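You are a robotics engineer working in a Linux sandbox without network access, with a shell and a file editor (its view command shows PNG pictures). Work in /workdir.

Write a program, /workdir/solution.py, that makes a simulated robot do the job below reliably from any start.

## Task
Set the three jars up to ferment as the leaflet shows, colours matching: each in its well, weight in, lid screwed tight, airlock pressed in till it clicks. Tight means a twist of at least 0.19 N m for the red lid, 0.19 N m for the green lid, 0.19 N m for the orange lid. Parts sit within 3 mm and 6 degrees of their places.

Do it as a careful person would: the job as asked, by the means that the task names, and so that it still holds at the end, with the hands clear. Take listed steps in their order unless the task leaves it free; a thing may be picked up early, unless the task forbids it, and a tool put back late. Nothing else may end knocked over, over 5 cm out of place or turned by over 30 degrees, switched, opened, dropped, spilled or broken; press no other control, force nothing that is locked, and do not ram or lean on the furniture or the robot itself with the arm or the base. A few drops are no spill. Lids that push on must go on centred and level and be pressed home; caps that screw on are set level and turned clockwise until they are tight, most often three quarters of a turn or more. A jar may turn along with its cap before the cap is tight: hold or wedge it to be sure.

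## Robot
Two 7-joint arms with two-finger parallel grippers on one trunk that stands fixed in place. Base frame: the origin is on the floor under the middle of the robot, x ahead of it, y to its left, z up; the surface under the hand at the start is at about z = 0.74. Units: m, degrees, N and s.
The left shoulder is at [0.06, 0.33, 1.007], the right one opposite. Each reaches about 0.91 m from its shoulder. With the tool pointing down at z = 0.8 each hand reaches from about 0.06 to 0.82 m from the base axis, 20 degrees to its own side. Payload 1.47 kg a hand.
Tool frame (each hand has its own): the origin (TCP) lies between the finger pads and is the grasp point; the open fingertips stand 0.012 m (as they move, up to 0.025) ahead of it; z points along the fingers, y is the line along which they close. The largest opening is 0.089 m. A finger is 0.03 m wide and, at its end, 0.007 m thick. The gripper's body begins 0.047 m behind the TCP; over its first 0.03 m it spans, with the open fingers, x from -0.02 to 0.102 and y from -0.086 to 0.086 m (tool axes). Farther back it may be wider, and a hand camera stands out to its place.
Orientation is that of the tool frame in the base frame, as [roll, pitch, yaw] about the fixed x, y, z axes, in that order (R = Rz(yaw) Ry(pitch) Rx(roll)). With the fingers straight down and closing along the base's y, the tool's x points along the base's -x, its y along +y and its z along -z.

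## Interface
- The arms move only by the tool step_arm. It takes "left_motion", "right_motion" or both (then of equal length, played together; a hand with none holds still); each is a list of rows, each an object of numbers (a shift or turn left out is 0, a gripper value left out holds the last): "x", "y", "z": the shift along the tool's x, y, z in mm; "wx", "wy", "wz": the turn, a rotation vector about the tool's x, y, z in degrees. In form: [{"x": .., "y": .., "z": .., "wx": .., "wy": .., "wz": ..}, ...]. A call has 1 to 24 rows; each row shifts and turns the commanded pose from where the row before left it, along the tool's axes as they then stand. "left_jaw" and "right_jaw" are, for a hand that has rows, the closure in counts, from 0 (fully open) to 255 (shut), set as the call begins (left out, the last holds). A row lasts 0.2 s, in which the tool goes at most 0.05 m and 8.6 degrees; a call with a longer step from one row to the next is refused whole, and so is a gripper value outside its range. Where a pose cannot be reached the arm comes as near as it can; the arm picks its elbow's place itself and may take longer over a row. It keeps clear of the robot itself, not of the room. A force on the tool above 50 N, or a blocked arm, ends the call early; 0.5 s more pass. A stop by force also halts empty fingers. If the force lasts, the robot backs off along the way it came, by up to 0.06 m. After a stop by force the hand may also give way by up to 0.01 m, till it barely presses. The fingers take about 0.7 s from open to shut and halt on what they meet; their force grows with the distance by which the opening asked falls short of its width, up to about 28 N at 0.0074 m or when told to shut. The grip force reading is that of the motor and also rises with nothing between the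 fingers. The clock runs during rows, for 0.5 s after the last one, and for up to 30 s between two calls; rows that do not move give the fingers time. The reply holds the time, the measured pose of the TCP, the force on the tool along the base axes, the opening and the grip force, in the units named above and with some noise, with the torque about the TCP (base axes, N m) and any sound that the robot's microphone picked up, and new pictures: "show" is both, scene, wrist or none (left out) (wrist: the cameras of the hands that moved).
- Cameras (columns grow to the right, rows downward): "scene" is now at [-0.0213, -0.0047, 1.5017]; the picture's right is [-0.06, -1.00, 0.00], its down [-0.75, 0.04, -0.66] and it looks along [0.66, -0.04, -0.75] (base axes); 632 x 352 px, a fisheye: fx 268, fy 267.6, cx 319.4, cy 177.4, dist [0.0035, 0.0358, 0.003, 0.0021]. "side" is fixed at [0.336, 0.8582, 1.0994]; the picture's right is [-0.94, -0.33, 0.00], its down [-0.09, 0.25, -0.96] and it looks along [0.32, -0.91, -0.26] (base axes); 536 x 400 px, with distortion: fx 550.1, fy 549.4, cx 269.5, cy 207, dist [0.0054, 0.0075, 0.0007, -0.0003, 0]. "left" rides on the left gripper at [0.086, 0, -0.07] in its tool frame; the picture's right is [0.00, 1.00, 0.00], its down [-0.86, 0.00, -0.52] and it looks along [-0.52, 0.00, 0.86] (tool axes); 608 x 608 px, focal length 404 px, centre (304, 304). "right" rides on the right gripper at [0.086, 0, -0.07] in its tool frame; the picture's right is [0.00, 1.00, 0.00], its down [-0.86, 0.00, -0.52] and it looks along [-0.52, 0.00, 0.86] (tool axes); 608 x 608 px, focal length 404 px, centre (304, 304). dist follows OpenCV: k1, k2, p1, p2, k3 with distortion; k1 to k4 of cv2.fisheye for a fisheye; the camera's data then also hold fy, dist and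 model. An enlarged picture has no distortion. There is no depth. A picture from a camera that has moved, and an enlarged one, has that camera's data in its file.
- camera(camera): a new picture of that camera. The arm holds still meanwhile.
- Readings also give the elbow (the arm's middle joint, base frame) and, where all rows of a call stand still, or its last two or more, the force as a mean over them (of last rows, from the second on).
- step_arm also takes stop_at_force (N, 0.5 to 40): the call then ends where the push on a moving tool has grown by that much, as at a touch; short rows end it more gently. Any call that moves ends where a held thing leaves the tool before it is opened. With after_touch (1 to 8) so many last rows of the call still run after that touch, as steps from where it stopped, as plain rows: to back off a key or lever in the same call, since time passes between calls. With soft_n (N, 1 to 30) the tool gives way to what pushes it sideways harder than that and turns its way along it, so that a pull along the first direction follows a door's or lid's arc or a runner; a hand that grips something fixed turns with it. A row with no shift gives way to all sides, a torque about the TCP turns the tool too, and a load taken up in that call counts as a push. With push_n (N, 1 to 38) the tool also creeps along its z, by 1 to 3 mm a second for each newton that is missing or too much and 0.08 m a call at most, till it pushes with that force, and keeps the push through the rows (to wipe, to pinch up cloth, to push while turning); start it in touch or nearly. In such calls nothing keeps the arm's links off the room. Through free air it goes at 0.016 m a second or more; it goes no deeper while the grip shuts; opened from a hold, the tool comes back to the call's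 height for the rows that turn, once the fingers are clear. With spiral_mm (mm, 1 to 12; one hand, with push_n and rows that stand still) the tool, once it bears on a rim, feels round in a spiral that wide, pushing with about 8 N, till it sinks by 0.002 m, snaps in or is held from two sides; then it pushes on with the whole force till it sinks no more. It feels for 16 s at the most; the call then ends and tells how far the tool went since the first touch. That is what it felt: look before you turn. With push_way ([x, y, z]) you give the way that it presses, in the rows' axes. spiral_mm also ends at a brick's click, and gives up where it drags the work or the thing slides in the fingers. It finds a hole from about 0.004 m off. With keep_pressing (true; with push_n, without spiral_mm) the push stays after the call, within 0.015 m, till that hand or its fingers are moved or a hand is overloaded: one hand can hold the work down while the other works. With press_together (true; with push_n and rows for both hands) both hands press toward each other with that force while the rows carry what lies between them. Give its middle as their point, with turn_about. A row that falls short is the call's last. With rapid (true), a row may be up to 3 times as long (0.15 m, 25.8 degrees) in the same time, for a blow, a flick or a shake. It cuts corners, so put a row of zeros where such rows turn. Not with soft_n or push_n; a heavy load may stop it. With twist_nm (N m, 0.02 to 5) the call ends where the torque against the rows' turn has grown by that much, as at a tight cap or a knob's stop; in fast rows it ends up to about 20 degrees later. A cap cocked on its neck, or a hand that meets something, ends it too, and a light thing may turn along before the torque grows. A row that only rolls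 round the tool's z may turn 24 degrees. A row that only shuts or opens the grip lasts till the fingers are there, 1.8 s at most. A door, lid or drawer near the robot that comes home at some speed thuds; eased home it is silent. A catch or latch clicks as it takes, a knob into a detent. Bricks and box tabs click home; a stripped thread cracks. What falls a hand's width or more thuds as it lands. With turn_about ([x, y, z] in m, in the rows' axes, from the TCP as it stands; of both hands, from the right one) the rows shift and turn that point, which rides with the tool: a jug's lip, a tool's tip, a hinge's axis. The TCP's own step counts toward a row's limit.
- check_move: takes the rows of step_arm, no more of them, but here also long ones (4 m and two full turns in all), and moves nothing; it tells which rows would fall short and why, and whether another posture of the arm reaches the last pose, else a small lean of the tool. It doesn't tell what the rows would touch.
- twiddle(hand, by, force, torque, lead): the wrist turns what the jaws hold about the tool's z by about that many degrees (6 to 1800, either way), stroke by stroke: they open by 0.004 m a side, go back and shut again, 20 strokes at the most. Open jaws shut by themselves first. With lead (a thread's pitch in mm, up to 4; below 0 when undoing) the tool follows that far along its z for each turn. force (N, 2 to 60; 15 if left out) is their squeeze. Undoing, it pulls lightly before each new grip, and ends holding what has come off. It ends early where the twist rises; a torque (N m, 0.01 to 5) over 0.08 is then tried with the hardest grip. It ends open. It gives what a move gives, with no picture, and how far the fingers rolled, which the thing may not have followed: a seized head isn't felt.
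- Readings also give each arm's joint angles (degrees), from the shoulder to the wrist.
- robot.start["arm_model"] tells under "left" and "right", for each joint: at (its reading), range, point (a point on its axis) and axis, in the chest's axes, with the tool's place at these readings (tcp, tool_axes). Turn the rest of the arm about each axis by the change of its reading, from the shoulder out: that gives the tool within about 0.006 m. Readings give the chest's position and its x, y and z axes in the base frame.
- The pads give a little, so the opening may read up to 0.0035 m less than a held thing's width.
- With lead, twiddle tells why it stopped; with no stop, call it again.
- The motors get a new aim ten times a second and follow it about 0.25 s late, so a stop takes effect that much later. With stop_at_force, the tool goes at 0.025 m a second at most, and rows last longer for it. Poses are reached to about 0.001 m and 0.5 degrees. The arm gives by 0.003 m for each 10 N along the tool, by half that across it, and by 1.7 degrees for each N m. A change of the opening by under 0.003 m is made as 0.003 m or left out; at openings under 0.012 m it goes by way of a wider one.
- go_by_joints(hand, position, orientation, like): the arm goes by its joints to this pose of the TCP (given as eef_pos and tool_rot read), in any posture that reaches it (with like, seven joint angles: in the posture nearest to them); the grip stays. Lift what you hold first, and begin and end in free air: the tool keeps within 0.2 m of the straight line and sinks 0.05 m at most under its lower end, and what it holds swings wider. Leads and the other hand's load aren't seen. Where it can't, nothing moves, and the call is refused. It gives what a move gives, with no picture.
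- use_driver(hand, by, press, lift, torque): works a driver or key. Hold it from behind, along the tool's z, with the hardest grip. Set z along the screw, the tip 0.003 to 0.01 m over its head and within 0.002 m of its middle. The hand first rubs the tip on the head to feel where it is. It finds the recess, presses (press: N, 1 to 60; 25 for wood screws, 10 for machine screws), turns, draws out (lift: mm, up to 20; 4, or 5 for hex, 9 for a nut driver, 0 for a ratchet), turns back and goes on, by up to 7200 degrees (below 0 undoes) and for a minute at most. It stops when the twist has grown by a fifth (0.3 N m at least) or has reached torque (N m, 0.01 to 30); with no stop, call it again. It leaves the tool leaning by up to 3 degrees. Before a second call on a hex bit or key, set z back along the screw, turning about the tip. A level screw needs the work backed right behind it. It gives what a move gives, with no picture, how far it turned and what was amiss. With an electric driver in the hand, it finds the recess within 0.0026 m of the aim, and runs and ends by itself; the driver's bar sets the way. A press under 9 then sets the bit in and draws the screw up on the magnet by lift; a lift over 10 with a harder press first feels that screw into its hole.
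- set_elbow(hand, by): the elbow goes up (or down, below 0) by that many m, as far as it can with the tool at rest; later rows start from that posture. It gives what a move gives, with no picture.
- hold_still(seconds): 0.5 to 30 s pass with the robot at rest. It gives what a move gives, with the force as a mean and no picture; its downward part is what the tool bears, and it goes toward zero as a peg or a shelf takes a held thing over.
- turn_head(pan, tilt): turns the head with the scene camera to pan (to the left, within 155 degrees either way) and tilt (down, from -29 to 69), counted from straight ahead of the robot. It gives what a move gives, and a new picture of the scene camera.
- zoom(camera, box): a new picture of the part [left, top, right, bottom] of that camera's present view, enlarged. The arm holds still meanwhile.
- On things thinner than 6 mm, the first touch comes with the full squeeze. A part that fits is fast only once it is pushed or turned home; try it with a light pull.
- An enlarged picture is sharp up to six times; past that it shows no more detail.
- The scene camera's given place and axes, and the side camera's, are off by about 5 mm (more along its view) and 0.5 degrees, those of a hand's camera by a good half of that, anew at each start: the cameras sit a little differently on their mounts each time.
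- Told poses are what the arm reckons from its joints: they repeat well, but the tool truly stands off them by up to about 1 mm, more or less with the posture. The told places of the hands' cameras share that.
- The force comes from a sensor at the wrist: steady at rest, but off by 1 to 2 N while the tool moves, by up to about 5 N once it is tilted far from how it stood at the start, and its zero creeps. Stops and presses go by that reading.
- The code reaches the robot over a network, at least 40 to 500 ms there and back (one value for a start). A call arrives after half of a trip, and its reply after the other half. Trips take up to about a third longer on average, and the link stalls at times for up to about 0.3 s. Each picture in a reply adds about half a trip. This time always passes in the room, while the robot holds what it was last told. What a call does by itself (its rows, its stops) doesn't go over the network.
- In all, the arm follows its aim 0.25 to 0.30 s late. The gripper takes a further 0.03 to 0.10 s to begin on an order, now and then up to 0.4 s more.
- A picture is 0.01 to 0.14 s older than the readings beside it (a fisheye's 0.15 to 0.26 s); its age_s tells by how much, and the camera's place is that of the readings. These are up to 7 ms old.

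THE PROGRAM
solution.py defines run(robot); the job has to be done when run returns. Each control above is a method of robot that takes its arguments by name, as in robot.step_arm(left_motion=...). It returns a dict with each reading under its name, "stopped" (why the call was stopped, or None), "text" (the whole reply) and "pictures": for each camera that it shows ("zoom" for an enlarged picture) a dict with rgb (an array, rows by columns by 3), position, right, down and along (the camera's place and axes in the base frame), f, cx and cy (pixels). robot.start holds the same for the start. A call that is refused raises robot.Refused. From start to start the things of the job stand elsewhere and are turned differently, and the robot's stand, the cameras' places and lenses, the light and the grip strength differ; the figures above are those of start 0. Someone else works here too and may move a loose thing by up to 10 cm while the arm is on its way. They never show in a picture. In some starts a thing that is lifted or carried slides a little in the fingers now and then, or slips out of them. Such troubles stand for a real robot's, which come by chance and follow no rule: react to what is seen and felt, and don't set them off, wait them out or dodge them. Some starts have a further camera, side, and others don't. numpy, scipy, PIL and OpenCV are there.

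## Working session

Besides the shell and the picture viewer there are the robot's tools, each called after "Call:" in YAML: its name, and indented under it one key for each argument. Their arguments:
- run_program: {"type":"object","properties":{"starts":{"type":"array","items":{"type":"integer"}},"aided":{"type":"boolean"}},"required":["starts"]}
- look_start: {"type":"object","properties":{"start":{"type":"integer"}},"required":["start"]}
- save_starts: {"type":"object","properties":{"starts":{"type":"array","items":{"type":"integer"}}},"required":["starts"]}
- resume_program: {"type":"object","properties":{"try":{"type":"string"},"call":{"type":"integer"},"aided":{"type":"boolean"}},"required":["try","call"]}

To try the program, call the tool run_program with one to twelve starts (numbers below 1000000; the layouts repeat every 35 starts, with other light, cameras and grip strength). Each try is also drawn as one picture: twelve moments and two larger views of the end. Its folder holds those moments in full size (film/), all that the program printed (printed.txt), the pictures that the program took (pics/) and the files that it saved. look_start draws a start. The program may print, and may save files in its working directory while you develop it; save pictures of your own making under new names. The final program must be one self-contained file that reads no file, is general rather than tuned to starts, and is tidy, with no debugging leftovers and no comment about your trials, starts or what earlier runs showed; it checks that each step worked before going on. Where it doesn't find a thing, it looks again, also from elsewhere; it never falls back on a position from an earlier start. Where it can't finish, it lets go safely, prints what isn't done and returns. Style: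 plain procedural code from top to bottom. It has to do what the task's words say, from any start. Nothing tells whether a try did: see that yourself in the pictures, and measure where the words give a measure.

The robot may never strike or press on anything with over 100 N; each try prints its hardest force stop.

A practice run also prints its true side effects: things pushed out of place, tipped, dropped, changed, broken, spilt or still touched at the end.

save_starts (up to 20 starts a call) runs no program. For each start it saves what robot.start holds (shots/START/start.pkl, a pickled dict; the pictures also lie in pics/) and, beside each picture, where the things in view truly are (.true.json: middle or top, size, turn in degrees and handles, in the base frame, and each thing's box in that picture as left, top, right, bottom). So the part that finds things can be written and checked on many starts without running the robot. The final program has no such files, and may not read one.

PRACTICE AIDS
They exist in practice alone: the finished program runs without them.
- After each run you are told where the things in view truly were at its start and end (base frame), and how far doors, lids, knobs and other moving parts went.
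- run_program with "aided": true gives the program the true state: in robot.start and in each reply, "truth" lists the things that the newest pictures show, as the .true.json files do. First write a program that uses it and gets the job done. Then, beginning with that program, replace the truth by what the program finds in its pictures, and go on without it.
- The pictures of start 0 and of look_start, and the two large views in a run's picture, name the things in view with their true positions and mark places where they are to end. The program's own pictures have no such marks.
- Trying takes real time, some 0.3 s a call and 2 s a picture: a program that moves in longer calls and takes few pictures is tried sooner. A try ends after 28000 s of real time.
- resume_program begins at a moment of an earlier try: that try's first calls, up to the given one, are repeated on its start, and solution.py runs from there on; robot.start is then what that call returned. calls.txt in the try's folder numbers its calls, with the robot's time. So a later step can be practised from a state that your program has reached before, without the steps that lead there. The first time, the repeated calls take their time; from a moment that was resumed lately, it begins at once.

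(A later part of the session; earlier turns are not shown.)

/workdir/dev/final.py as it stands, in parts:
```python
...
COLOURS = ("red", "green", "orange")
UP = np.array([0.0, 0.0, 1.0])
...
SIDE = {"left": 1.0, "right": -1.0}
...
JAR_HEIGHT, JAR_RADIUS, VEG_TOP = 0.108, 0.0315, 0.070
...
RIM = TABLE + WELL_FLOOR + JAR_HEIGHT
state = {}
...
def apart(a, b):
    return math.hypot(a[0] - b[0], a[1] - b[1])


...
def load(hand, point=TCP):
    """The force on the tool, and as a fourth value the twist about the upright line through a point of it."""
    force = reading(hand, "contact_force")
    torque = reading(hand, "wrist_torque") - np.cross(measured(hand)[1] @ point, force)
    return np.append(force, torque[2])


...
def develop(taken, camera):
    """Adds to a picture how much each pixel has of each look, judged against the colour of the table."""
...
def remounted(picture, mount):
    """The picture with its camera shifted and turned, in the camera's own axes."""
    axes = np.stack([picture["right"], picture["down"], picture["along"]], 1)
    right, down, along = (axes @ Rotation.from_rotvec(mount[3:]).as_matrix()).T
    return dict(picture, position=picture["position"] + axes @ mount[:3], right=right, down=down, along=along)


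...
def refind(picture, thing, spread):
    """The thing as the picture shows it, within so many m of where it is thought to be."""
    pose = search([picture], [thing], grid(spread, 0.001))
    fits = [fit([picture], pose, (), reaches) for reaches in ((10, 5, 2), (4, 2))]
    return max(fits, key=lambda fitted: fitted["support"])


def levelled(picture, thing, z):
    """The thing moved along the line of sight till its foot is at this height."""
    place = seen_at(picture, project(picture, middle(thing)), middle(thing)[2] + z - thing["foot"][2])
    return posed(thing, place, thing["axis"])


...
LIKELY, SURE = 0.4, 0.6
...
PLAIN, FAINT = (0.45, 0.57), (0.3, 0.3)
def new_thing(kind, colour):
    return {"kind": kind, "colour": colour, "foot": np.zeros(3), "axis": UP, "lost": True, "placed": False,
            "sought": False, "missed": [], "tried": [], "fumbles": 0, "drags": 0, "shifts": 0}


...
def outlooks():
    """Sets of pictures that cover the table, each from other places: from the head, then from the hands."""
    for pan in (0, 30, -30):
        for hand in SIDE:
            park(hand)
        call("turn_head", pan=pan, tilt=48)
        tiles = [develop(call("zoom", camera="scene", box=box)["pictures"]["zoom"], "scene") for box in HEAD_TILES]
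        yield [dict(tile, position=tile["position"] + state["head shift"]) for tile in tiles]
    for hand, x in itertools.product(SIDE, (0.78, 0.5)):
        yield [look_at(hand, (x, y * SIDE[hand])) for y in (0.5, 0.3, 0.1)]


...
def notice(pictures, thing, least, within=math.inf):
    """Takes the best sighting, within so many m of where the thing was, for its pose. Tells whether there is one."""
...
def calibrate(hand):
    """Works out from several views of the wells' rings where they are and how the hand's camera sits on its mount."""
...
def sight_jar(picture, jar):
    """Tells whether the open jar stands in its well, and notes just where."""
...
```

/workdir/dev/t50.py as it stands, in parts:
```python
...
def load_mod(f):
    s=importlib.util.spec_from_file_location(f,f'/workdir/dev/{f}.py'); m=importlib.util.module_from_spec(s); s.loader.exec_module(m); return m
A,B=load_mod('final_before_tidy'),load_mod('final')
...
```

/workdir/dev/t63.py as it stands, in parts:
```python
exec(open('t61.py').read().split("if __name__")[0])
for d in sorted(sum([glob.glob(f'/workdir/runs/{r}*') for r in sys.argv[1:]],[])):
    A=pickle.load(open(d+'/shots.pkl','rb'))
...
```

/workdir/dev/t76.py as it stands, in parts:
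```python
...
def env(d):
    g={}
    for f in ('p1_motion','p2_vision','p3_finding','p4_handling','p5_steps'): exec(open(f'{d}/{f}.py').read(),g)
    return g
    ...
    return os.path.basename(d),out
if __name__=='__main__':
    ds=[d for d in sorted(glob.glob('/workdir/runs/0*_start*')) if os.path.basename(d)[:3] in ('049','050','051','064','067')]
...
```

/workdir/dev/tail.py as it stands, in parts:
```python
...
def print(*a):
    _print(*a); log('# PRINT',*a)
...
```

```bash
cd /workdir/dev && cat e18.py; cat e16.py; cat mkres.py; cat base.py | head -40; ls ../runs/069_start5011/pics | tr '\n' ' ' | sed 's/[0-9]*_[a-z]*.json //g' | cut -c1-2500; cat ../runs/069_start5011/pics/$(ls ../runs/069_start5011/pics | grep json | sed -n 30p)
```

```text
import sys
OBS=dict(on=False,jar=None); SHOTS=[]
_park=park
def park(hand):
    if hand=='left' and OBS['on']: return
    _park(hand)
def observe():
    _park('right')
    go_over('left',np.array([0.47,0.22,0.95]),-42,0,gap=FULL_GAP)
    move('left',np.array([0.47,0.22,0.90]),-42,75)
    move('left',np.array([0.47,0.22,0.83]),-42,85)
    OBS['on']=True; OBS['P']=photograph('left')
def shoot(tag):
    P=OBS['P']; c=at(OBS['jar']['foot'],0.815); u,v=project(P,c); h=0.046*P['f']/((c-P['position'])@P['along'])*1.15
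    r=state['robot'].zoom(camera='left',box=[int(u-h),int(v-h*0.7),int(u+h),int(v+h*0.7)]); z=r['pictures']['zoom']
    rd={k[6:]:v for k,v in state['reading'].items() if k.startswith('right_')}
    SHOTS.append(dict(n=state['robot'].n,tag=tag,colour=OBS['jar']['colour'],foot=OBS['jar']['foot'].copy(),cam={k:z[k] for k in z if k!='rgb'},png=cv2.imencode('.png',z['rgb'][...,::-1])[1],truth=r.get('truth'),reading=rd,stopped=state['reading'].get('stopped')))
_call=call
def call(name,**given):
    r=_call(name,**given)
    if OBS['jar'] is not None and name=='step_arm' and 'right_motion' in given and apart(place_of('right'),OBS['jar']['foot'])<0.05:
        f=sys._getframe(1); tag=[]
        while f and f.f_code.co_name not in ('complete','w'):
            if f.f_code.co_name!='g': tag.append(f'{f.f_code.co_name}:{f.f_lineno}' if f.f_code.co_name not in ('move','set_gap','lower','lift') else f.f_code.co_name)
            f=f.f_back
        shoot(' '.join(tag[::-1]))
    return r
def _watched(work):
    def w(t):
        if not OBS['on']: observe()
        OBS['jar']=dict(jar_of(t)); shoot('begin')
        try: work(t)
        finally:
            OBS['jar']=None; pickle.dump(SHOTS,open('shots.pkl','wb'))
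    return w
STEPS=tuple((k,c,a,_watched(b) if k in ('lid','airlock') else b,e) for k,c,a,b,e in STEPS)
def woff(c='green'):
    T=call('camera',camera='right')['truth']; j=[t for t in T if t['name']==JN[c]][0]
    w=[w for w in T if 'weight' in w['name'] and apart(w['centre'],j['centre'])<0.015][0]
    d=(np.array(w['centre'])-j['centre'])*1000; return '%d,%d'%(round(d[0]),round(d[1])),int(j['yaw'])
def series(name,n,f):
    out=[woff()]
    for k in range(n): f(k); out.append(woff())
    log('# EXP',name,' '.join(o for o,_ in out),'| yaw',*[y for _,y in out])
_so=screw_on
def screw_on(hand,lid,place):
    _so(hand,lid,place)
    point,radial=STANDING['lid'][0],bearing(hand,place); rng=np.random.default_rng(1)
    series('grip',12,lambda k:regrip(hand,point,place,radial))
    series('grip off',12,lambda k:regrip(hand,point,place+0.0015*way(rng.uniform(0,360)),radial))
    def loosen(deg):
        regrip(hand,point,place,radial-30); move(hand,place-0.015*UP,point=point,step=0.003,free=False)
        move(hand,place-0.015*UP,radial-30+deg,point=point,turn=3,free=False); move(hand,place,point=point,step=0.003,free=False)
    def stroke(k):
        regrip(hand, point, place, radial + 45)
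        move(hand, place - 0.0035 * UP, point=point, step=0.002, free=False)
        move(hand, place - 0.0045 * UP, radial - 45, point=point, free=False, twist_nm=0.1)
        move(hand, place, point=point, free=False); set_gap(hand,0.074)
    def both(k):
        if k%2==0: loosen(60); set_gap(hand,0.074)
        else: stroke(k)
    series('loosen/stroke',16,both)
    def tl(k):
        if k%2==0: tighten(hand,point,place); set_gap(hand,0.074)
        else: loosen(25); set_gap(hand,0.074)
    series('tighten/loosen',16,tl)
def _run(robot):
    restore(robot,'right'); t=state['things']['lid','green']; lid_is_tight(t); screw_lid_on(t)
# mkres.py RUN PICCALL [stop-after kind] -> res.py : restores the program's knowledge at that picture
import sys,pickle,base64
run,n=sys.argv[1],int(sys.argv[2])
P=pickle.load(open(f'/workdir/runs/{run}/pics.pkl','rb')); p=[q for q in P if q['n']<=n][-1]
S=dict(things=p['things'],wells=p['wells'],mount={q['hand']:q['mount'] for q in P if q['n']<=n},table={q['hand']:q['table'] for q in P})
S['mount']={q['hand']:q['mount'] for q in P}
S['fixtures']=p.get('fixtures') or [(t['foot'][0],t['foot'][1],0.045,0.768) for t in P[9]['things'].values() if t['kind']=='airlock']
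if 'top' in p: S['top']=p['top']
open('res.py','w').write(f'''
import base64
def restore(robot,hand):
    adopt(robot,hand); state.update(pickle.loads(base64.b64decode("{base64.b64encode(pickle.dumps(S)).decode()}")))
def go_on(*names):
    for kind,colours,is_done,work,_ in STEPS:
        for c in colours:
            t=state['things'][kind,c]
            if not t['placed'] and (not names or f'{{c}} {{kind}}' in names): complete(t,is_done,work)
''')
import math, time
import cv2
import numpy as np
from scipy.spatial.transform import Rotation as Rot
from scipy.optimize import least_squares
np.set_printoptions(precision=4,suppress=True)
S={}
def tool(az,tilt,spin=0.0):
    return (Rot.from_euler('z',az,degrees=True)*Rot.from_euler('y',-tilt,degrees=True)*Rot.from_euler('z',spin,degrees=True)*Rot.from_euler('x',180,degrees=True)).as_matrix()
def call(name,**kw):
    r=getattr(S['robot'],name)(**kw); S['n']=S.get('n',0)+1
    if 'left_eef_pos' in r: S['last']=r
    if r.get('truth'): S['truth']=r['truth']
    return r
def pose(h):
    r=S['last']; return np.array(r[h+'_eef_pos']),Rot.from_euler('xyz',r[h+'_tool_rot'],degrees=True).as_matrix()
def fk(h,q):
    m=S['robot'].start['arm_model'][h] if 'arm_model' in S['robot'].start else S['model'][h]
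    R=np.eye(3); t=np.zeros(3); pts=[]; axs=[]; chest=np.array([0,0,1.007])
    for i in range(7):
        p=R@np.array(m['point'][i])+t; a=R@np.array(m['axis'][i]); a/=np.linalg.norm(a)
        pts.append(p+chest); axs.append(a)
        Q=Rot.from_rotvec(a*np.radians(q[i]-m['at'][i])).as_matrix()
        R=Q@R; t=Q@(t-p)+p
    return R@np.array(m['tcp'])+t+chest, R@np.array(m['tool_axes']).T, np.array(pts), np.array(axs)
def rows(p0,R0,p1,R1,step=0.04,turn=7.0):
    rv=Rot.from_matrix(R0.T@R1).as_rotvec(degrees=True)
    n=max(1,math.ceil(np.linalg.norm(p1-p0)/step),math.ceil(np.linalg.norm(rv)/turn))
    out=[];R=R0
    for i in range(n):
        d=R.T@(p1-p0)/n*1000; w=rv/n
        out.append(dict(zip(('x','y','z','wx','wy','wz'),map(float,[*d,*w]))))
        R=R@Rot.from_rotvec(w,degrees=True).as_matrix()
    return out
def brief(h,r,tag=''):
    t=r['text'].split('\n'); extra=[l[:230].replace('the commanded pose now lies on the row\'s line, as far along as the tool got','') for l in t if not l.startswith(('left_','right_','chest','head','t:')) and 'joints allow' not in l]
    f=lambda v:' '.join(map(str,v))
    if tag or extra: print(tag,h[0],S.get('n'),f(r[h+'_eef_pos']),'|',f(r[h+'_tool_rot']),'F',f(r[h+'_contact_force']),'T',f(r[h+'_wrist_torque']),'gap',r[h+'_finger_gap'],*extra)
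def move(h,p,R=None,step=0.04,turn=7.0,jaw=None,tag='',**kw):
    p0,R0=pose(h); R=R0 if R is None else R
000_left.png 000_right.png 000_scene.png 000_side.png 004_scene.png 005_zoom.png 006_zoom.png 009_right.png 011_right.png 014_right.png 016_right.png 019_right.png 023_left.png 025_left.png 028_left.png 030_left.png 034_left.png 037_left.png 040_left.png 054_left.png 057_left.png 061_left.png 067_left.png 071_left.png 091_left.png 095_left.png 097_left.png 100_left.png 107_left.png 112_left.png 130_left.png 132_left.png 134_left.png 138_left.png 143_left.png 148_left.png 159_left.png 163_left.png 165_left.png 169_left.png 174_left.png 179_left.png 186_left.png 200_left.png 212_left.png 224_left.png 236_left.png 247_left.png 259_left.png 271_left.png 274_right.png 277_right.png 280_right.png 285_right.png 290_right.png 297_right.png 309_right.png 311_right.png 313_right.png 316_right.png 322_right.png 326_right.png 333_right.png 337_right.png 339_right.png 342_right.png 347_right.png 353_right.png 357_right.png 411_right.png 413_right.png 415_right.png 418_right.png 423_right.png 429_right.png 433_right.png 486_right.png 488_right.png 490_right.png 494_right.png 499_right.png 503_right.png 552_right.png 555_right.png 557_right.png 561_right.png 566_right.png 571_right.png 602_right.png 604_right.png 606_right.png 609_right.png 614_right.png 618_right.png 649_right.png 651_right.png 653_right.png 656_right.png 661_right.png 666_right.png 695_right.png 719_right.png 
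{"position": [0.7789, -0.081, 0.9681], "right": [-0.4932, -0.8699, -0.0012], "down": [-0.836, 0.4736, 0.2772], "along": [-0.2405, 0.1376, -0.9608], "f": 403.8, "cx": 304.0, "cy": 304.0, "age_s": 0.116}
```

```bash
cd /workdir/dev && cat > t78.py <<'EOF'
# weight offsets in the overlook pictures of a try without a log: the preparation is replayed from its pictures
import sys,glob,json,os
for f in ('p1_motion','p2_vision','p3_finding','p4_handling','p5_steps'): exec(open(f'/workdir/dev/{f}.py').read())
np.set_printoptions(precision=1,suppress=True,linewidth=200)
def read(f):
    t=json.load(open(f)); t['rgb']=cv2.imread(f[:-4]+'png')[...,::-1].copy(); return t
def replay(d):
    F={k:[f for f in sorted(glob.glob(f'{d}/pics/*_{k}.json')) if not os.path.basename(f).startswith('000')] for k in ('zoom','left','right')}
    state.clear(); state.update(table={},fixtures=[],held=None,top=RIM+0.008,mount={h:np.zeros(6) for h in SIDE}); state['head shift']=np.zeros(3)
    state['wells']={c:new_thing('well',c) for c in COLOURS}; state['things']={}
    P=[develop(read(f),'scene') for f in F['zoom'][:2]]
    for w in state['wells'].values(): notice(P,w,FAINT)
    Q={h:list(F[h]) for h in SIDE}
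    globals()['go_over']=lambda *a,**k:None
    globals()['photograph']=lambda h:remounted(develop(read(Q[h].pop(0)),h),state['mount'][h])
    calibrate('right'); calibrate('left')
    return sorted(Q['left']+Q['right'])
def offsets(d):
    out=[]
    for f in replay(d):
        t=json.load(open(f)); h=f[:-5].split('_')[-1]
        for c in COLOURS:
            if apart(t['position'],state['wells'][c]['foot'])<0.012:
                P=remounted(develop(read(f),h),state['mount'][h]); jar=new_thing('jar',c)
                if not sight_jar(P,jar): continue
                p=refind(P,dict(new_thing('weight',c),foot=jar['foot']+VEG_TOP*UP),0.008)
                if p['score']>0.65 and p['support']>LIKELY:
                    w=levelled(P,p,jar['foot'][2]+VEG_TOP)['foot']; out.append((c,os.path.basename(f)[:-5],(w-jar['foot'])[:2]*1000,(jar['foot']-state['wells'][c]['foot'])[:2]*1000,P,jar['foot'],w))
    return out
if __name__=='__main__':
    for d in sorted(sum([glob.glob(f'/workdir/runs/{r}*') for r in sys.argv[1:]],[])):
        O=offsets(d); print(os.path.basename(d))
        for c in COLOURS: print('  ',c,' '.join(f'{n[:5]}{o}' for k,n,o,*_ in O if k==c),flush=True)
EOF
time timeout 570 python3 t78.py 069
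```

```text
069_start5005
   red 166_l[-1.  -0.2] 274_r[-0.9 -0.2]
   green 245_r[0.7 0.5] 345_r[0.4 0.9]
   orange 271_r[0.4 0. ] 412_r[0.4 0. ]
069_start5006
   red 147_l[ 1.2 -1.1] 159_l[0.2 0.3] 262_r[0.2 0.1]
   green 204_r[1.5 0.1] 216_r[-0.3 -1. ] 329_r[-0.3 -1. ]
   orange 259_r[ 0.3 -0.4] 404_r[ 0.3 -0.5] 413_r[ 0.3 -0.3]
069_start5007
   red 149_l[-0.4  0.2] 229_r[-0.3  0.2]
   green 176_r[1.8 0.5] 188_r[ 0.4 -0. ] 298_r[0.3 0. ]
   orange 213_r[1.6 0.6] 225_r[-0.4  0.1] 374_r[-0.4  0. ]
069_start5008
   red 147_l[-0.5 -0.9] 203_r[-0.4 -0.8]
   green 174_r[0.1 0.1] 276_r[0.2 0.3]
   orange 199_r[ 0.2 -0.4] 350_r[ 0.2 -0.4]
069_start5009
   red 149_l[ 0.2 -0.9] 276_r[ 0.2 -1. ]
   green 194_r[1.  1.9] 206_r[-1.8  0.2] 218_r[0.4 0.3] 350_r[0.3 0.3]
   orange 261_r[0.9 1.1] 273_r[0.  0.1] 426_r[0.1 0.1]
069_start5010
   red 147_l[ 0.4 -0.2] 202_r[ 0.5 -0.2]
   green 174_r[0.6 0.3] 284_r[0.6 0.3]
   orange 199_r[ 0.8 -0.4] 351_r[ 0.8 -0.5]
069_start5011
   red 186_l[-1.6 -1.9] 200_l[-0.1 -2.6] 212_l[-1.1 -1.7] 224_l[ 1.  -1.6] 236_l[-0.9 -3.6] 247_l[-2.  -2.8] 259_l[-0.1  3.3] 271_l[0.3 2. ] 337_r[0.2 1.8]
   green 297_r[-0.9  1.2] 309_r[0.7 0.7] 413_r[0.7 0.8]
   orange 333_r[-0.7 -0.2] 488_r[-0.7 -0.1]
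069_start5012
   red 147_l[1.6 0.8] 159_l[1.2 0.2] 239_r[1.3 0.3]
   green 186_r[1.2 1.1] 198_r[-1.7  0.1] 210_r[0.4 0. ] 310_r[0.4 0. ]
   orange 235_r[ 0.5 -0.4] 385_r[ 0.6 -0.4]
069_start5013
   red 147_l[-0.1 -0.4] 237_r[-0.1 -0.4]
   green 193_r[-2.3  1.9] 205_r[-0.2  0.2] 314_r[-0.2  0.2]
   orange 234_r[0.1 0.9] 403_r[0.1 0.9]
069_start5014
   red 152_l[-0.   1.2] 164_l[-1.8  0.1] 176_l[-0.1  0.5] 250_r[-0.1  0.5]
   green 221_r[0.3 0.1] 331_r[0.2 0.1]
   orange 246_r[0.1 0.3] 401_r[0.1 0.3]
069_start5015
   red 151_l[-0.3  0.8] 220_r[-0.3  0.9]
   green 179_r[-1.5  0.5] 191_r[ 0.5 -0.3] 289_r[ 0.4 -0.3]
   orange 216_r[0.5 0.2] 367_r[0.5 0.1]
069_start5016
   red 153_l[ 0.3 -1.1] 165_l[-0.9 -1.3] 177_l[ 0.6 -3. ] 190_l[ 0.5 -1.4] 291_r[ 0.5 -1.4]
   green 244_r[0.5 0.3] 358_r[0.4 0.3]
   orange 288_r[0.5 0.4] 428_r[0.5 0.3]<string>:259: RuntimeWarning: invalid value encountered in divide

real	0m28.381s
user	0m26.335s
sys	0m0.842s
```

```bash
cd /workdir/runs && python3 - <<'EOF'
def show(run,a,b):
    L=[l.split() for l in open(f'{run}/calls.txt')]; t0=0; out=[]
    for n,t,_,name in L:
        if a<=int(n)<=b: out.append(f"{n}:{name[0] if name!='step_arm' else ''}{float(t)-t0:.1f}")
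        t0=float(t)
    print(run,' '.join(out),'\n')
for run in ('069_start5013','069_start5005','051_start2105'):
    L=[l.split() for l in open(f'{run}/calls.txt')]
    print([int(l[0]) for l in L if l[3]=='camera'][-45:])
show('069_start5013',200,470)
show('051_start2105',300,420)
EOF
for r in 052 053 054 055 056 057 059; do echo $r; head -c 200 ${r}_start2105/calls.txt; echo; tail -3 ${r}_start2105/calls.txt; done; cat 059_start2105/solution.py | tail -20 | cut -c1-260; cd ../dev; cat t61.py t62.py
```

```text
[187, 192, 199, 202, 204, 207, 212, 217, 221, 272, 274, 276, 279, 284, 288, 292, 305, 356, 358, 360, 363, 368, 371, 375, 427, 430, 432, 435, 440, 445, 474, 499, 501, 503, 506, 511, 516, 537, 539, 541, 544, 549, 553, 574, 595]
[210, 212, 214, 217, 222, 227, 234, 237, 239, 242, 247, 252, 301, 303, 305, 308, 313, 317, 364, 366, 368, 371, 376, 380, 384, 434, 437, 439, 442, 447, 452, 478, 480, 482, 485, 490, 495, 526, 548, 550, 552, 555, 560, 564, 583]
[148, 150, 153, 158, 162, 169, 172, 174, 177, 182, 187, 237, 239, 241, 244, 249, 253, 301, 303, 305, 308, 313, 319, 367, 370, 372, 375, 380, 385, 407, 429, 431, 433, 436, 441, 445, 466, 489, 491, 493, 496, 501, 505, 527, 549]
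069_start5013 200:3.0 201:4.9 202:c0.1 203:3.2 204:c0.1 205:2.0 206:4.9 207:c0.1 208:1.0 209:2.1 210:1.7 211:2.5 212:c0.1 213:6.2 214:1.6 215:1.5 216:3.0 217:c0.2 218:1.4 219:2.8 220:1.0 221:c0.2 222:1.4 223:1.5 224:0.9 225:0.8 226:1.9 227:1.5 228:0.8 229:h1.5 230:1.5 231:1.3 232:3.2 233:2.0 234:2.8 235:h1.5 236:1.7 237:1.2 238:4.1 239:1.9 240:2.9 241:h1.4 242:1.5 243:1.3 244:4.6 245:1.9 246:2.9 247:h1.4 248:1.5 249:1.3 250:4.8 251:1.9 252:2.9 253:h1.5 254:1.5 255:1.2 256:3.1 257:1.3 258:1.9 259:2.3 260:h1.4 261:1.5 262:1.5 263:1.1 264:1.1 265:1.1 266:1.0 267:1.1 268:1.9 269:1.9 270:1.3 271:1.8 272:c0.2 273:1.5 274:c0.2 275:2.7 276:c0.1 277:2.6 278:4.9 279:c0.1 280:1.0 281:2.3 282:1.7 283:3.1 284:c0.1 285:6.4 286:1.4 287:2.5 288:c0.1 289:2.2 290:2.9 291:1.0 292:c0.1 293:1.5 294:1.6 295:0.9 296:1.0 297:1.5 298:0.9 299:0.9 300:1.6 301:0.8 302:0.9 303:1.5 304:0.9 305:c0.1 306:1.4 307:1.5 308:1.0 309:0.9 310:2.0 311:1.4 312:1.1 313:h1.4 314:2.0 315:1.3 316:3.7 317:1.9 318:2.9 319:h1.4 320:1.5 321:1.3 322:3.7 323:1.9 324:2.9 325:h1.4 326:1.7 327:1.3 328:3.6 329:1.9 330:2.9 331:h1.4 332:1.5 333:1.3 334:3.3 335:1.9 336:2.9 337:h1.4 338:1.5 339:1.3 340:3.3 341:1.2 342:2.1 343:2.3 344:h1.5 345:1.6 346:1.5 347:1.1 348:1.1 349:1.1 350:1.1 351:1.0 352:1.9 353:1.5 354:1.4 355:2.0 356:c0.2 357:2.1 358:c0.2 359:1.3 360:c0.2 361:6.2 362:5.1 363:c0.1 364:1.0 365:2.3 366:1.7 367:4.7 368:c0.1 369:6.2 370:1.3 371:c0.2 372:1.4 373:3.0 374:0.9 375:c0.1 376:1.5 377:1.6 378:0.9 379:0.9 380:2.0 381:1.5 382:0.9 383:h1.4 384:1.5 385:1.3 386:5.3 387:1.9 388:3.0 389:h1.5 390:1.6 391:1.3 392:4.5 393:1.9 394:2.9 395:h1.5 396:1.4 397:1.3 398:4.1 399:1.9 400:2.9 401:h1.4 402:1.5 403:1.3 404:4.5 405:1.9 406:2.8 407:h1.5 408:1.5 409:1.3 410:3.5 411:1.1 412:1.9 413:2.1 414:h1.4 415:1.5 416:1.5 417:1.1 418:1.1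 419:1.1 420:1.0 421:1.1 422:1.1 423:1.9 424:1.4 425:1.3 426:1.9 427:c0.2 428:3.7 429:5.0 430:c0.2 431:3.1 432:c0.1 433:3.9 434:5.0 435:c0.1 436:1.0 437:2.9 438:1.6 439:2.7 440:c0.2 441:6.0 442:0.9 443:1.2 444:4.5 445:c0.2 446:1.3 447:2.3 448:1.2 449:1.0 450:1.3 451:1.1 452:1.1 453:1.0 454:1.1 455:0.9 456:h1.1 457:1.1 458:1.1 459:1.1 460:1.1 461:1.1 462:1.0 463:1.1 464:1.1 465:1.1 466:1.1 467:1.1 468:1.0 469:2.0 470:1.3 

051_start2105 300:1.7 301:c0.3 302:1.9 303:c0.3 304:2.2 305:c0.4 306:6.1 307:5.2 308:c0.4 309:1.3 310:2.5 311:1.9 312:4.4 313:c0.3 314:6.5 315:5.7 316:1.9 317:1.6 318:2.4 319:c0.3 320:2.0 321:3.4 322:1.7 323:1.2 324:h1.7 325:1.7 326:1.6 327:3.9 328:2.1 329:3.1 330:h1.7 331:2.3 332:1.5 333:4.7 334:2.1 335:3.1 336:h1.7 337:1.7 338:1.5 339:3.5 340:2.1 341:3.1 342:h1.7 343:2.0 344:1.5 345:3.5 346:2.1 347:3.1 348:h1.6 349:2.5 350:1.5 351:3.4 352:1.4 353:2.1 354:2.3 355:h1.7 356:1.7 357:1.7 358:1.3 359:1.3 360:1.3 361:1.3 362:1.3 363:1.9 364:2.8 365:1.5 366:1.5 367:c0.5 368:3.5 369:4.3 370:c0.5 371:3.2 372:c0.4 373:3.3 374:5.0 375:c0.4 376:1.3 377:3.1 378:1.9 379:4.1 380:c0.4 381:6.5 382:2.7 383:1.9 384:2.8 385:c0.4 386:1.7 387:3.0 388:h1.5 389:1.3 390:1.2 391:1.4 392:1.3 393:1.3 394:1.3 395:1.3 396:1.3 397:1.3 398:1.2 399:1.3 400:1.3 401:1.3 402:2.1 403:1.5 404:2.1 405:1.7 406:1.4 407:c0.3 408:2.3 409:3.7 410:h1.4 411:1.3 412:1.3 413:1.2 414:1.3 415:1.3 416:1.3 417:1.3 418:1.3 419:1.4 420:1.3 

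052
1 4.0 s go_by_joints
2 8.1 s go_by_joints
3 9.7 s turn_head
4 10.2 s zoom
5 11.0 s zoom
6 24.3 s step_arm
7 24.7 s camera
8 29.6 s step_arm
9 30.0 s camera
10 34.2 s step_arm
11 34.5 s camera
12 38.7 
319 688.9 s camera
320 689.5 s camera
321 690.1 s camera
053
1 4.0 s go_by_joints
2 8.1 s go_by_joints
3 9.7 s turn_head
4 10.2 s zoom
5 11.0 s zoom
6 24.3 s step_arm
7 24.7 s camera
8 29.6 s step_arm
9 30.0 s camera
10 34.2 s step_arm
11 34.5 s camera
12 38.7 
367 788.8 s camera
368 789.3 s camera
369 789.9 s camera
054
1 4.0 s go_by_joints
2 8.1 s go_by_joints
3 9.7 s turn_head
4 10.2 s zoom
5 11.0 s zoom
6 24.3 s step_arm
7 24.7 s camera
8 29.6 s step_arm
9 30.0 s camera
10 34.2 s step_arm
11 34.5 s camera
12 38.7 
527 1062.3 s camera
528 1062.9 s camera
529 1063.4 s camera
055
1 4.0 s go_by_joints
2 8.1 s go_by_joints
3 9.7 s turn_head
4 10.2 s zoom
5 11.0 s zoom
6 24.3 s step_arm
7 24.7 s camera
8 29.6 s step_arm
9 30.0 s camera
10 34.2 s step_arm
11 34.5 s camera
12 38.7 
330 713.0 s hold_still
331 713.4 s camera
332 714.0 s camera
056
1 4.0 s go_by_joints
2 8.1 s go_by_joints
3 9.7 s turn_head
4 10.2 s zoom
5 11.0 s zoom
6 24.3 s step_arm
7 24.7 s camera
8 29.6 s step_arm
9 30.0 s camera
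10 34.2 s step_arm
11 34.5 s camera
12 38.7 
348 755.8 s hold_still
349 756.2 s camera
350 756.9 s camera
057
1 4.0 s go_by_joints
2 8.1 s go_by_joints
3 9.7 s turn_head
4 10.2 s zoom
5 11.0 s zoom
6 24.3 s step_arm
7 24.7 s camera
8 29.6 s step_arm
9 30.0 s camera
10 34.2 s step_arm
11 34.5 s camera
12 38.7 
355 770.7 s hold_still
356 771.1 s camera
357 771.7 s camera
059
1 4.0 s go_by_joints
2 8.1 s go_by_joints
3 9.7 s turn_head
4 10.2 s zoom
5 11.0 s zoom
6 24.3 s step_arm
7 24.7 s camera
8 29.6 s step_arm
9 30.0 s camera
10 34.2 s step_arm
11 34.5 s camera
12 38.7 
350 759.8 s step_arm
351 763.2 s step_arm
352 763.7 s camera
def run(robot):
    s=robot.start
    print(s['stopped'],[s['right_'+k] for k in ('eef_pos','tool_rot','contact_force','wrist_torque','finger_gap','joint angles')],s['text'].partition('heard')[2][:80])
    r=robot.camera(camera='right')
    print([(t['name'][:6],t['centre'],t['yaw'],t['tilt']) for t in r['truth'] if t['centre'][1]<-0.1 and ('jar' in t['name'] or 'weight' in t['name'] or 'lid' in t['name'])])
import pickle,cv2,numpy as np,sys,glob,re,warnings
warnings.simplefilter('ignore')
S_=0.0001
def rect(x,foot):
    c=x['cam']; im=cv2.imdecode(x['png'],1); o=np.array([foot[0],foot[1],0.826]); d=o-c['position']; d/=np.linalg.norm(d)
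    s=np.cross(d,[0,0,1.]); s/=np.linalg.norm(s); v=np.cross(d,s)
    X,Y=np.meshgrid(np.arange(-400,400)*S_,np.arange(-160,160)*S_); r=o+X[...,None]*s+Y[...,None]*v-c['position']
    px=np.stack([r@np.array(c['right']),r@np.array(c['down'])],-1)/(r@np.array(c['along']))[...,None]*c['f']+[c['cx'],c['cy']]
    return cv2.remap(im,(px-0.5).astype(np.float32),None,cv2.INTER_LINEAR)
def masks(im,colour):
    b,g,r=[np.log(cv2.GaussianBlur(im[...,i].astype(np.float32),(0,0),1.5)+8) for i in range(3)]
    teal=np.clip((g-r-0.05)/0.15,0,1)*np.clip((b-r)/0.12,0,1)*np.clip((g-b+0.05)/0.06,0,1)*np.clip((g-4.1)/0.3,0,1)
    col={'red':np.clip((r-g-0.4)/0.3,0,1),'green':np.clip((g-np.maximum(r,b)-0.2)/0.15,0,1),'orange':np.clip((r-b-0.8)/0.3,0,1)}[colour]
    return teal,col
def shift(ref,cur,box):
    x0,y0,x1,y1=box; m=45; cur=cv2.copyMakeBorder(cur,m,m,m,m,cv2.BORDER_REPLICATE)
    R=cv2.matchTemplate(cur[y0+m-14:y1+m+14,x0:x1+2*m],ref[y0:y1,x0:x1],cv2.TM_SQDIFF); j,i=np.unravel_index(R.argmin(),R.shape); i=min(max(i,1),2*m-1)
    a,b,c=R[j,i-1:i+2]; return (i-m+0.5*(a-c)/max(a-2*b+c,1e-9))*S_*1e3
def track(S):
    foot=S[0]['foot']; I=[rect(x,foot) for x in S]; M=[masks(i,S[0]['colour']) for i in I]
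    k=len(S)//2; T=np.median([m[0] for m in M[k-3:k+3]],0).astype(np.float32); C=np.median([m[1] for m in M[k-3:k+3]],0).astype(np.float32)
    w=np.array([shift(T,m[0],(130,110,670,190)) for m in M]); j=np.array([shift(C,m[1],(420,150,770,260)) for m in M])
    return w,j,I
def short(tag):
    t=re.sub(r':\d+','',tag); t=re.sub(r'screw_lid_on |press_airlock_in |screw_on ','',t); return t
if __name__=='__main__':
  out=[]
  for d in sorted(sum([glob.glob(f'/workdir/runs/{r}*') for r in sys.argv[1:]],[])):
    A=pickle.load(open(d+'/shots.pkl','rb'))
    for c in ('red','green','orange'):
        S=[x for x in A if x['colour']==c]; w,j,I=track(S); o=w-j
        print(d[-9:],c,'net %.1f'%(np.median(o[-3:])-np.median(o[:3])),end=': ')
        for k in range(1,len(S)-1):
            st=np.median(o[k:k+3])-np.median(o[max(k-3,0):k])
            if abs(o[k]-o[k-1])>0.25 and abs(st)>0.25: print(f"[{S[k]['n']} {S[k]['tag'].split(' ',1)[-1].replace('screw_on','so')}{'!' if S[k]['stopped'] else ''} {o[k]-o[k-1]:.1f}]",end=' ')
        print()
        im=np.full((200,760,3),255,np.uint8); X=np.linspace(5,755,len(S))
        for y in range(-3,4): cv2.line(im,(0,100+30*y),(760,100+30*y),(220,220,220))
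        for v,col in ((j-j[0],(200,160,120)),(o-np.median(o[:3]),(0,0,200))): cv2.polylines(im,[np.stack([X,100-30*v],1).astype(np.int32)],False,col,1,cv2.LINE_AA)
        for x,s in zip(X,S):
            if s['tag']=='begin': cv2.line(im,(int(x),0),(int(x),200),(0,160,0))
            if s['stopped'] and 'screw_on' in s['tag']: cv2.line(im,(int(x),0),(int(x),200),(200,0,200))
        cv2.putText(im,d[-9:]+' '+c,(8,14),0,0.5,(0,0,0)); out.append(im)
  n=len(out)//2; cv2.imwrite('m.png',np.hstack([np.vstack(out[:n]),np.vstack(out[n:2*n])]))
exec(open('t61.py').read().split("if __name__")[0])
import collections
D=collections.defaultdict(list); NET=[]; W=[]
for d in sorted(sum([glob.glob(f'/workdir/runs/{r}*') for r in sys.argv[1:]],[])):
    A=pickle.load(open(d+'/shots.pkl','rb'))
    for c in ('red','green','orange'):
        S=[x for x in A if x['colour']==c]; w,j,I=track(S); o=w-j; NET.append(np.median(o[-2:])-np.median(o[:2])); first=True
        for k in range(1,len(S)):
            a,b=S[k-1],S[k]
            if abs(o[k]-o[k-1])>0.35: W.append(f"{d.split('start')[1]}{c[0]}:{b['n']}:{short(b['tag']).replace(' ','_')}:{o[k]-o[k-1]:.1f}")
            if b['tag']!='begin' and b['reading']['finger_gap']>a['reading']['finger_gap']+0.005 and b['n']-a['n']==2:
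                t=b['tag']; key='airlock' if 'airlock' in t else 'after seat' if first else 'after stop' if 'tighten' in t else 'after tight' if 'release' in t else 'after stroke'
                first=False; D[key].append(abs(j[k]-j[k-1]))
for k,v in D.items(): v=np.sort(v); print(f'{k:13}',len(v),'rms %.2f'%np.sqrt((v**2).mean()),'top',v[-5:].round(2))
print('net',np.sort(np.abs(NET))[-10:].round(1),'rms %.2f'%np.sqrt(np.mean(np.square(NET))),len(NET)); print(*W[:30])
```

```bash
cd /workdir/dev && timeout 500 python3 t62.py 058 060 2>&1 | tail -40 | cut -c1-220
```

```text
after seat    18 rms 0.19 top [0.11 0.14 0.17 0.51 0.52]
after stroke  72 rms 0.28 top [0.41 0.5  0.73 0.98 1.35]
after stop    18 rms 0.12 top [0.12 0.16 0.22 0.25 0.26]
after tight   18 rms 0.26 top [0.3  0.36 0.37 0.57 0.69]
airlock       18 rms 0.15 top [0.18 0.2  0.22 0.29 0.34]
net [0.2 0.2 0.2 0.2 0.6 0.6 0.8 0.9 1.  1. ] rms 0.49 18
2105r:276:seat_lower_move:0.6 225g:327:before:0.5 225g:580:before:0.6 225o:443:before:0.7 225o:463:before:-0.6 225o:589:begin:-0.4 225o:620:before:0.5 56r:247:before:1.0 56o:447:before:0.7
```

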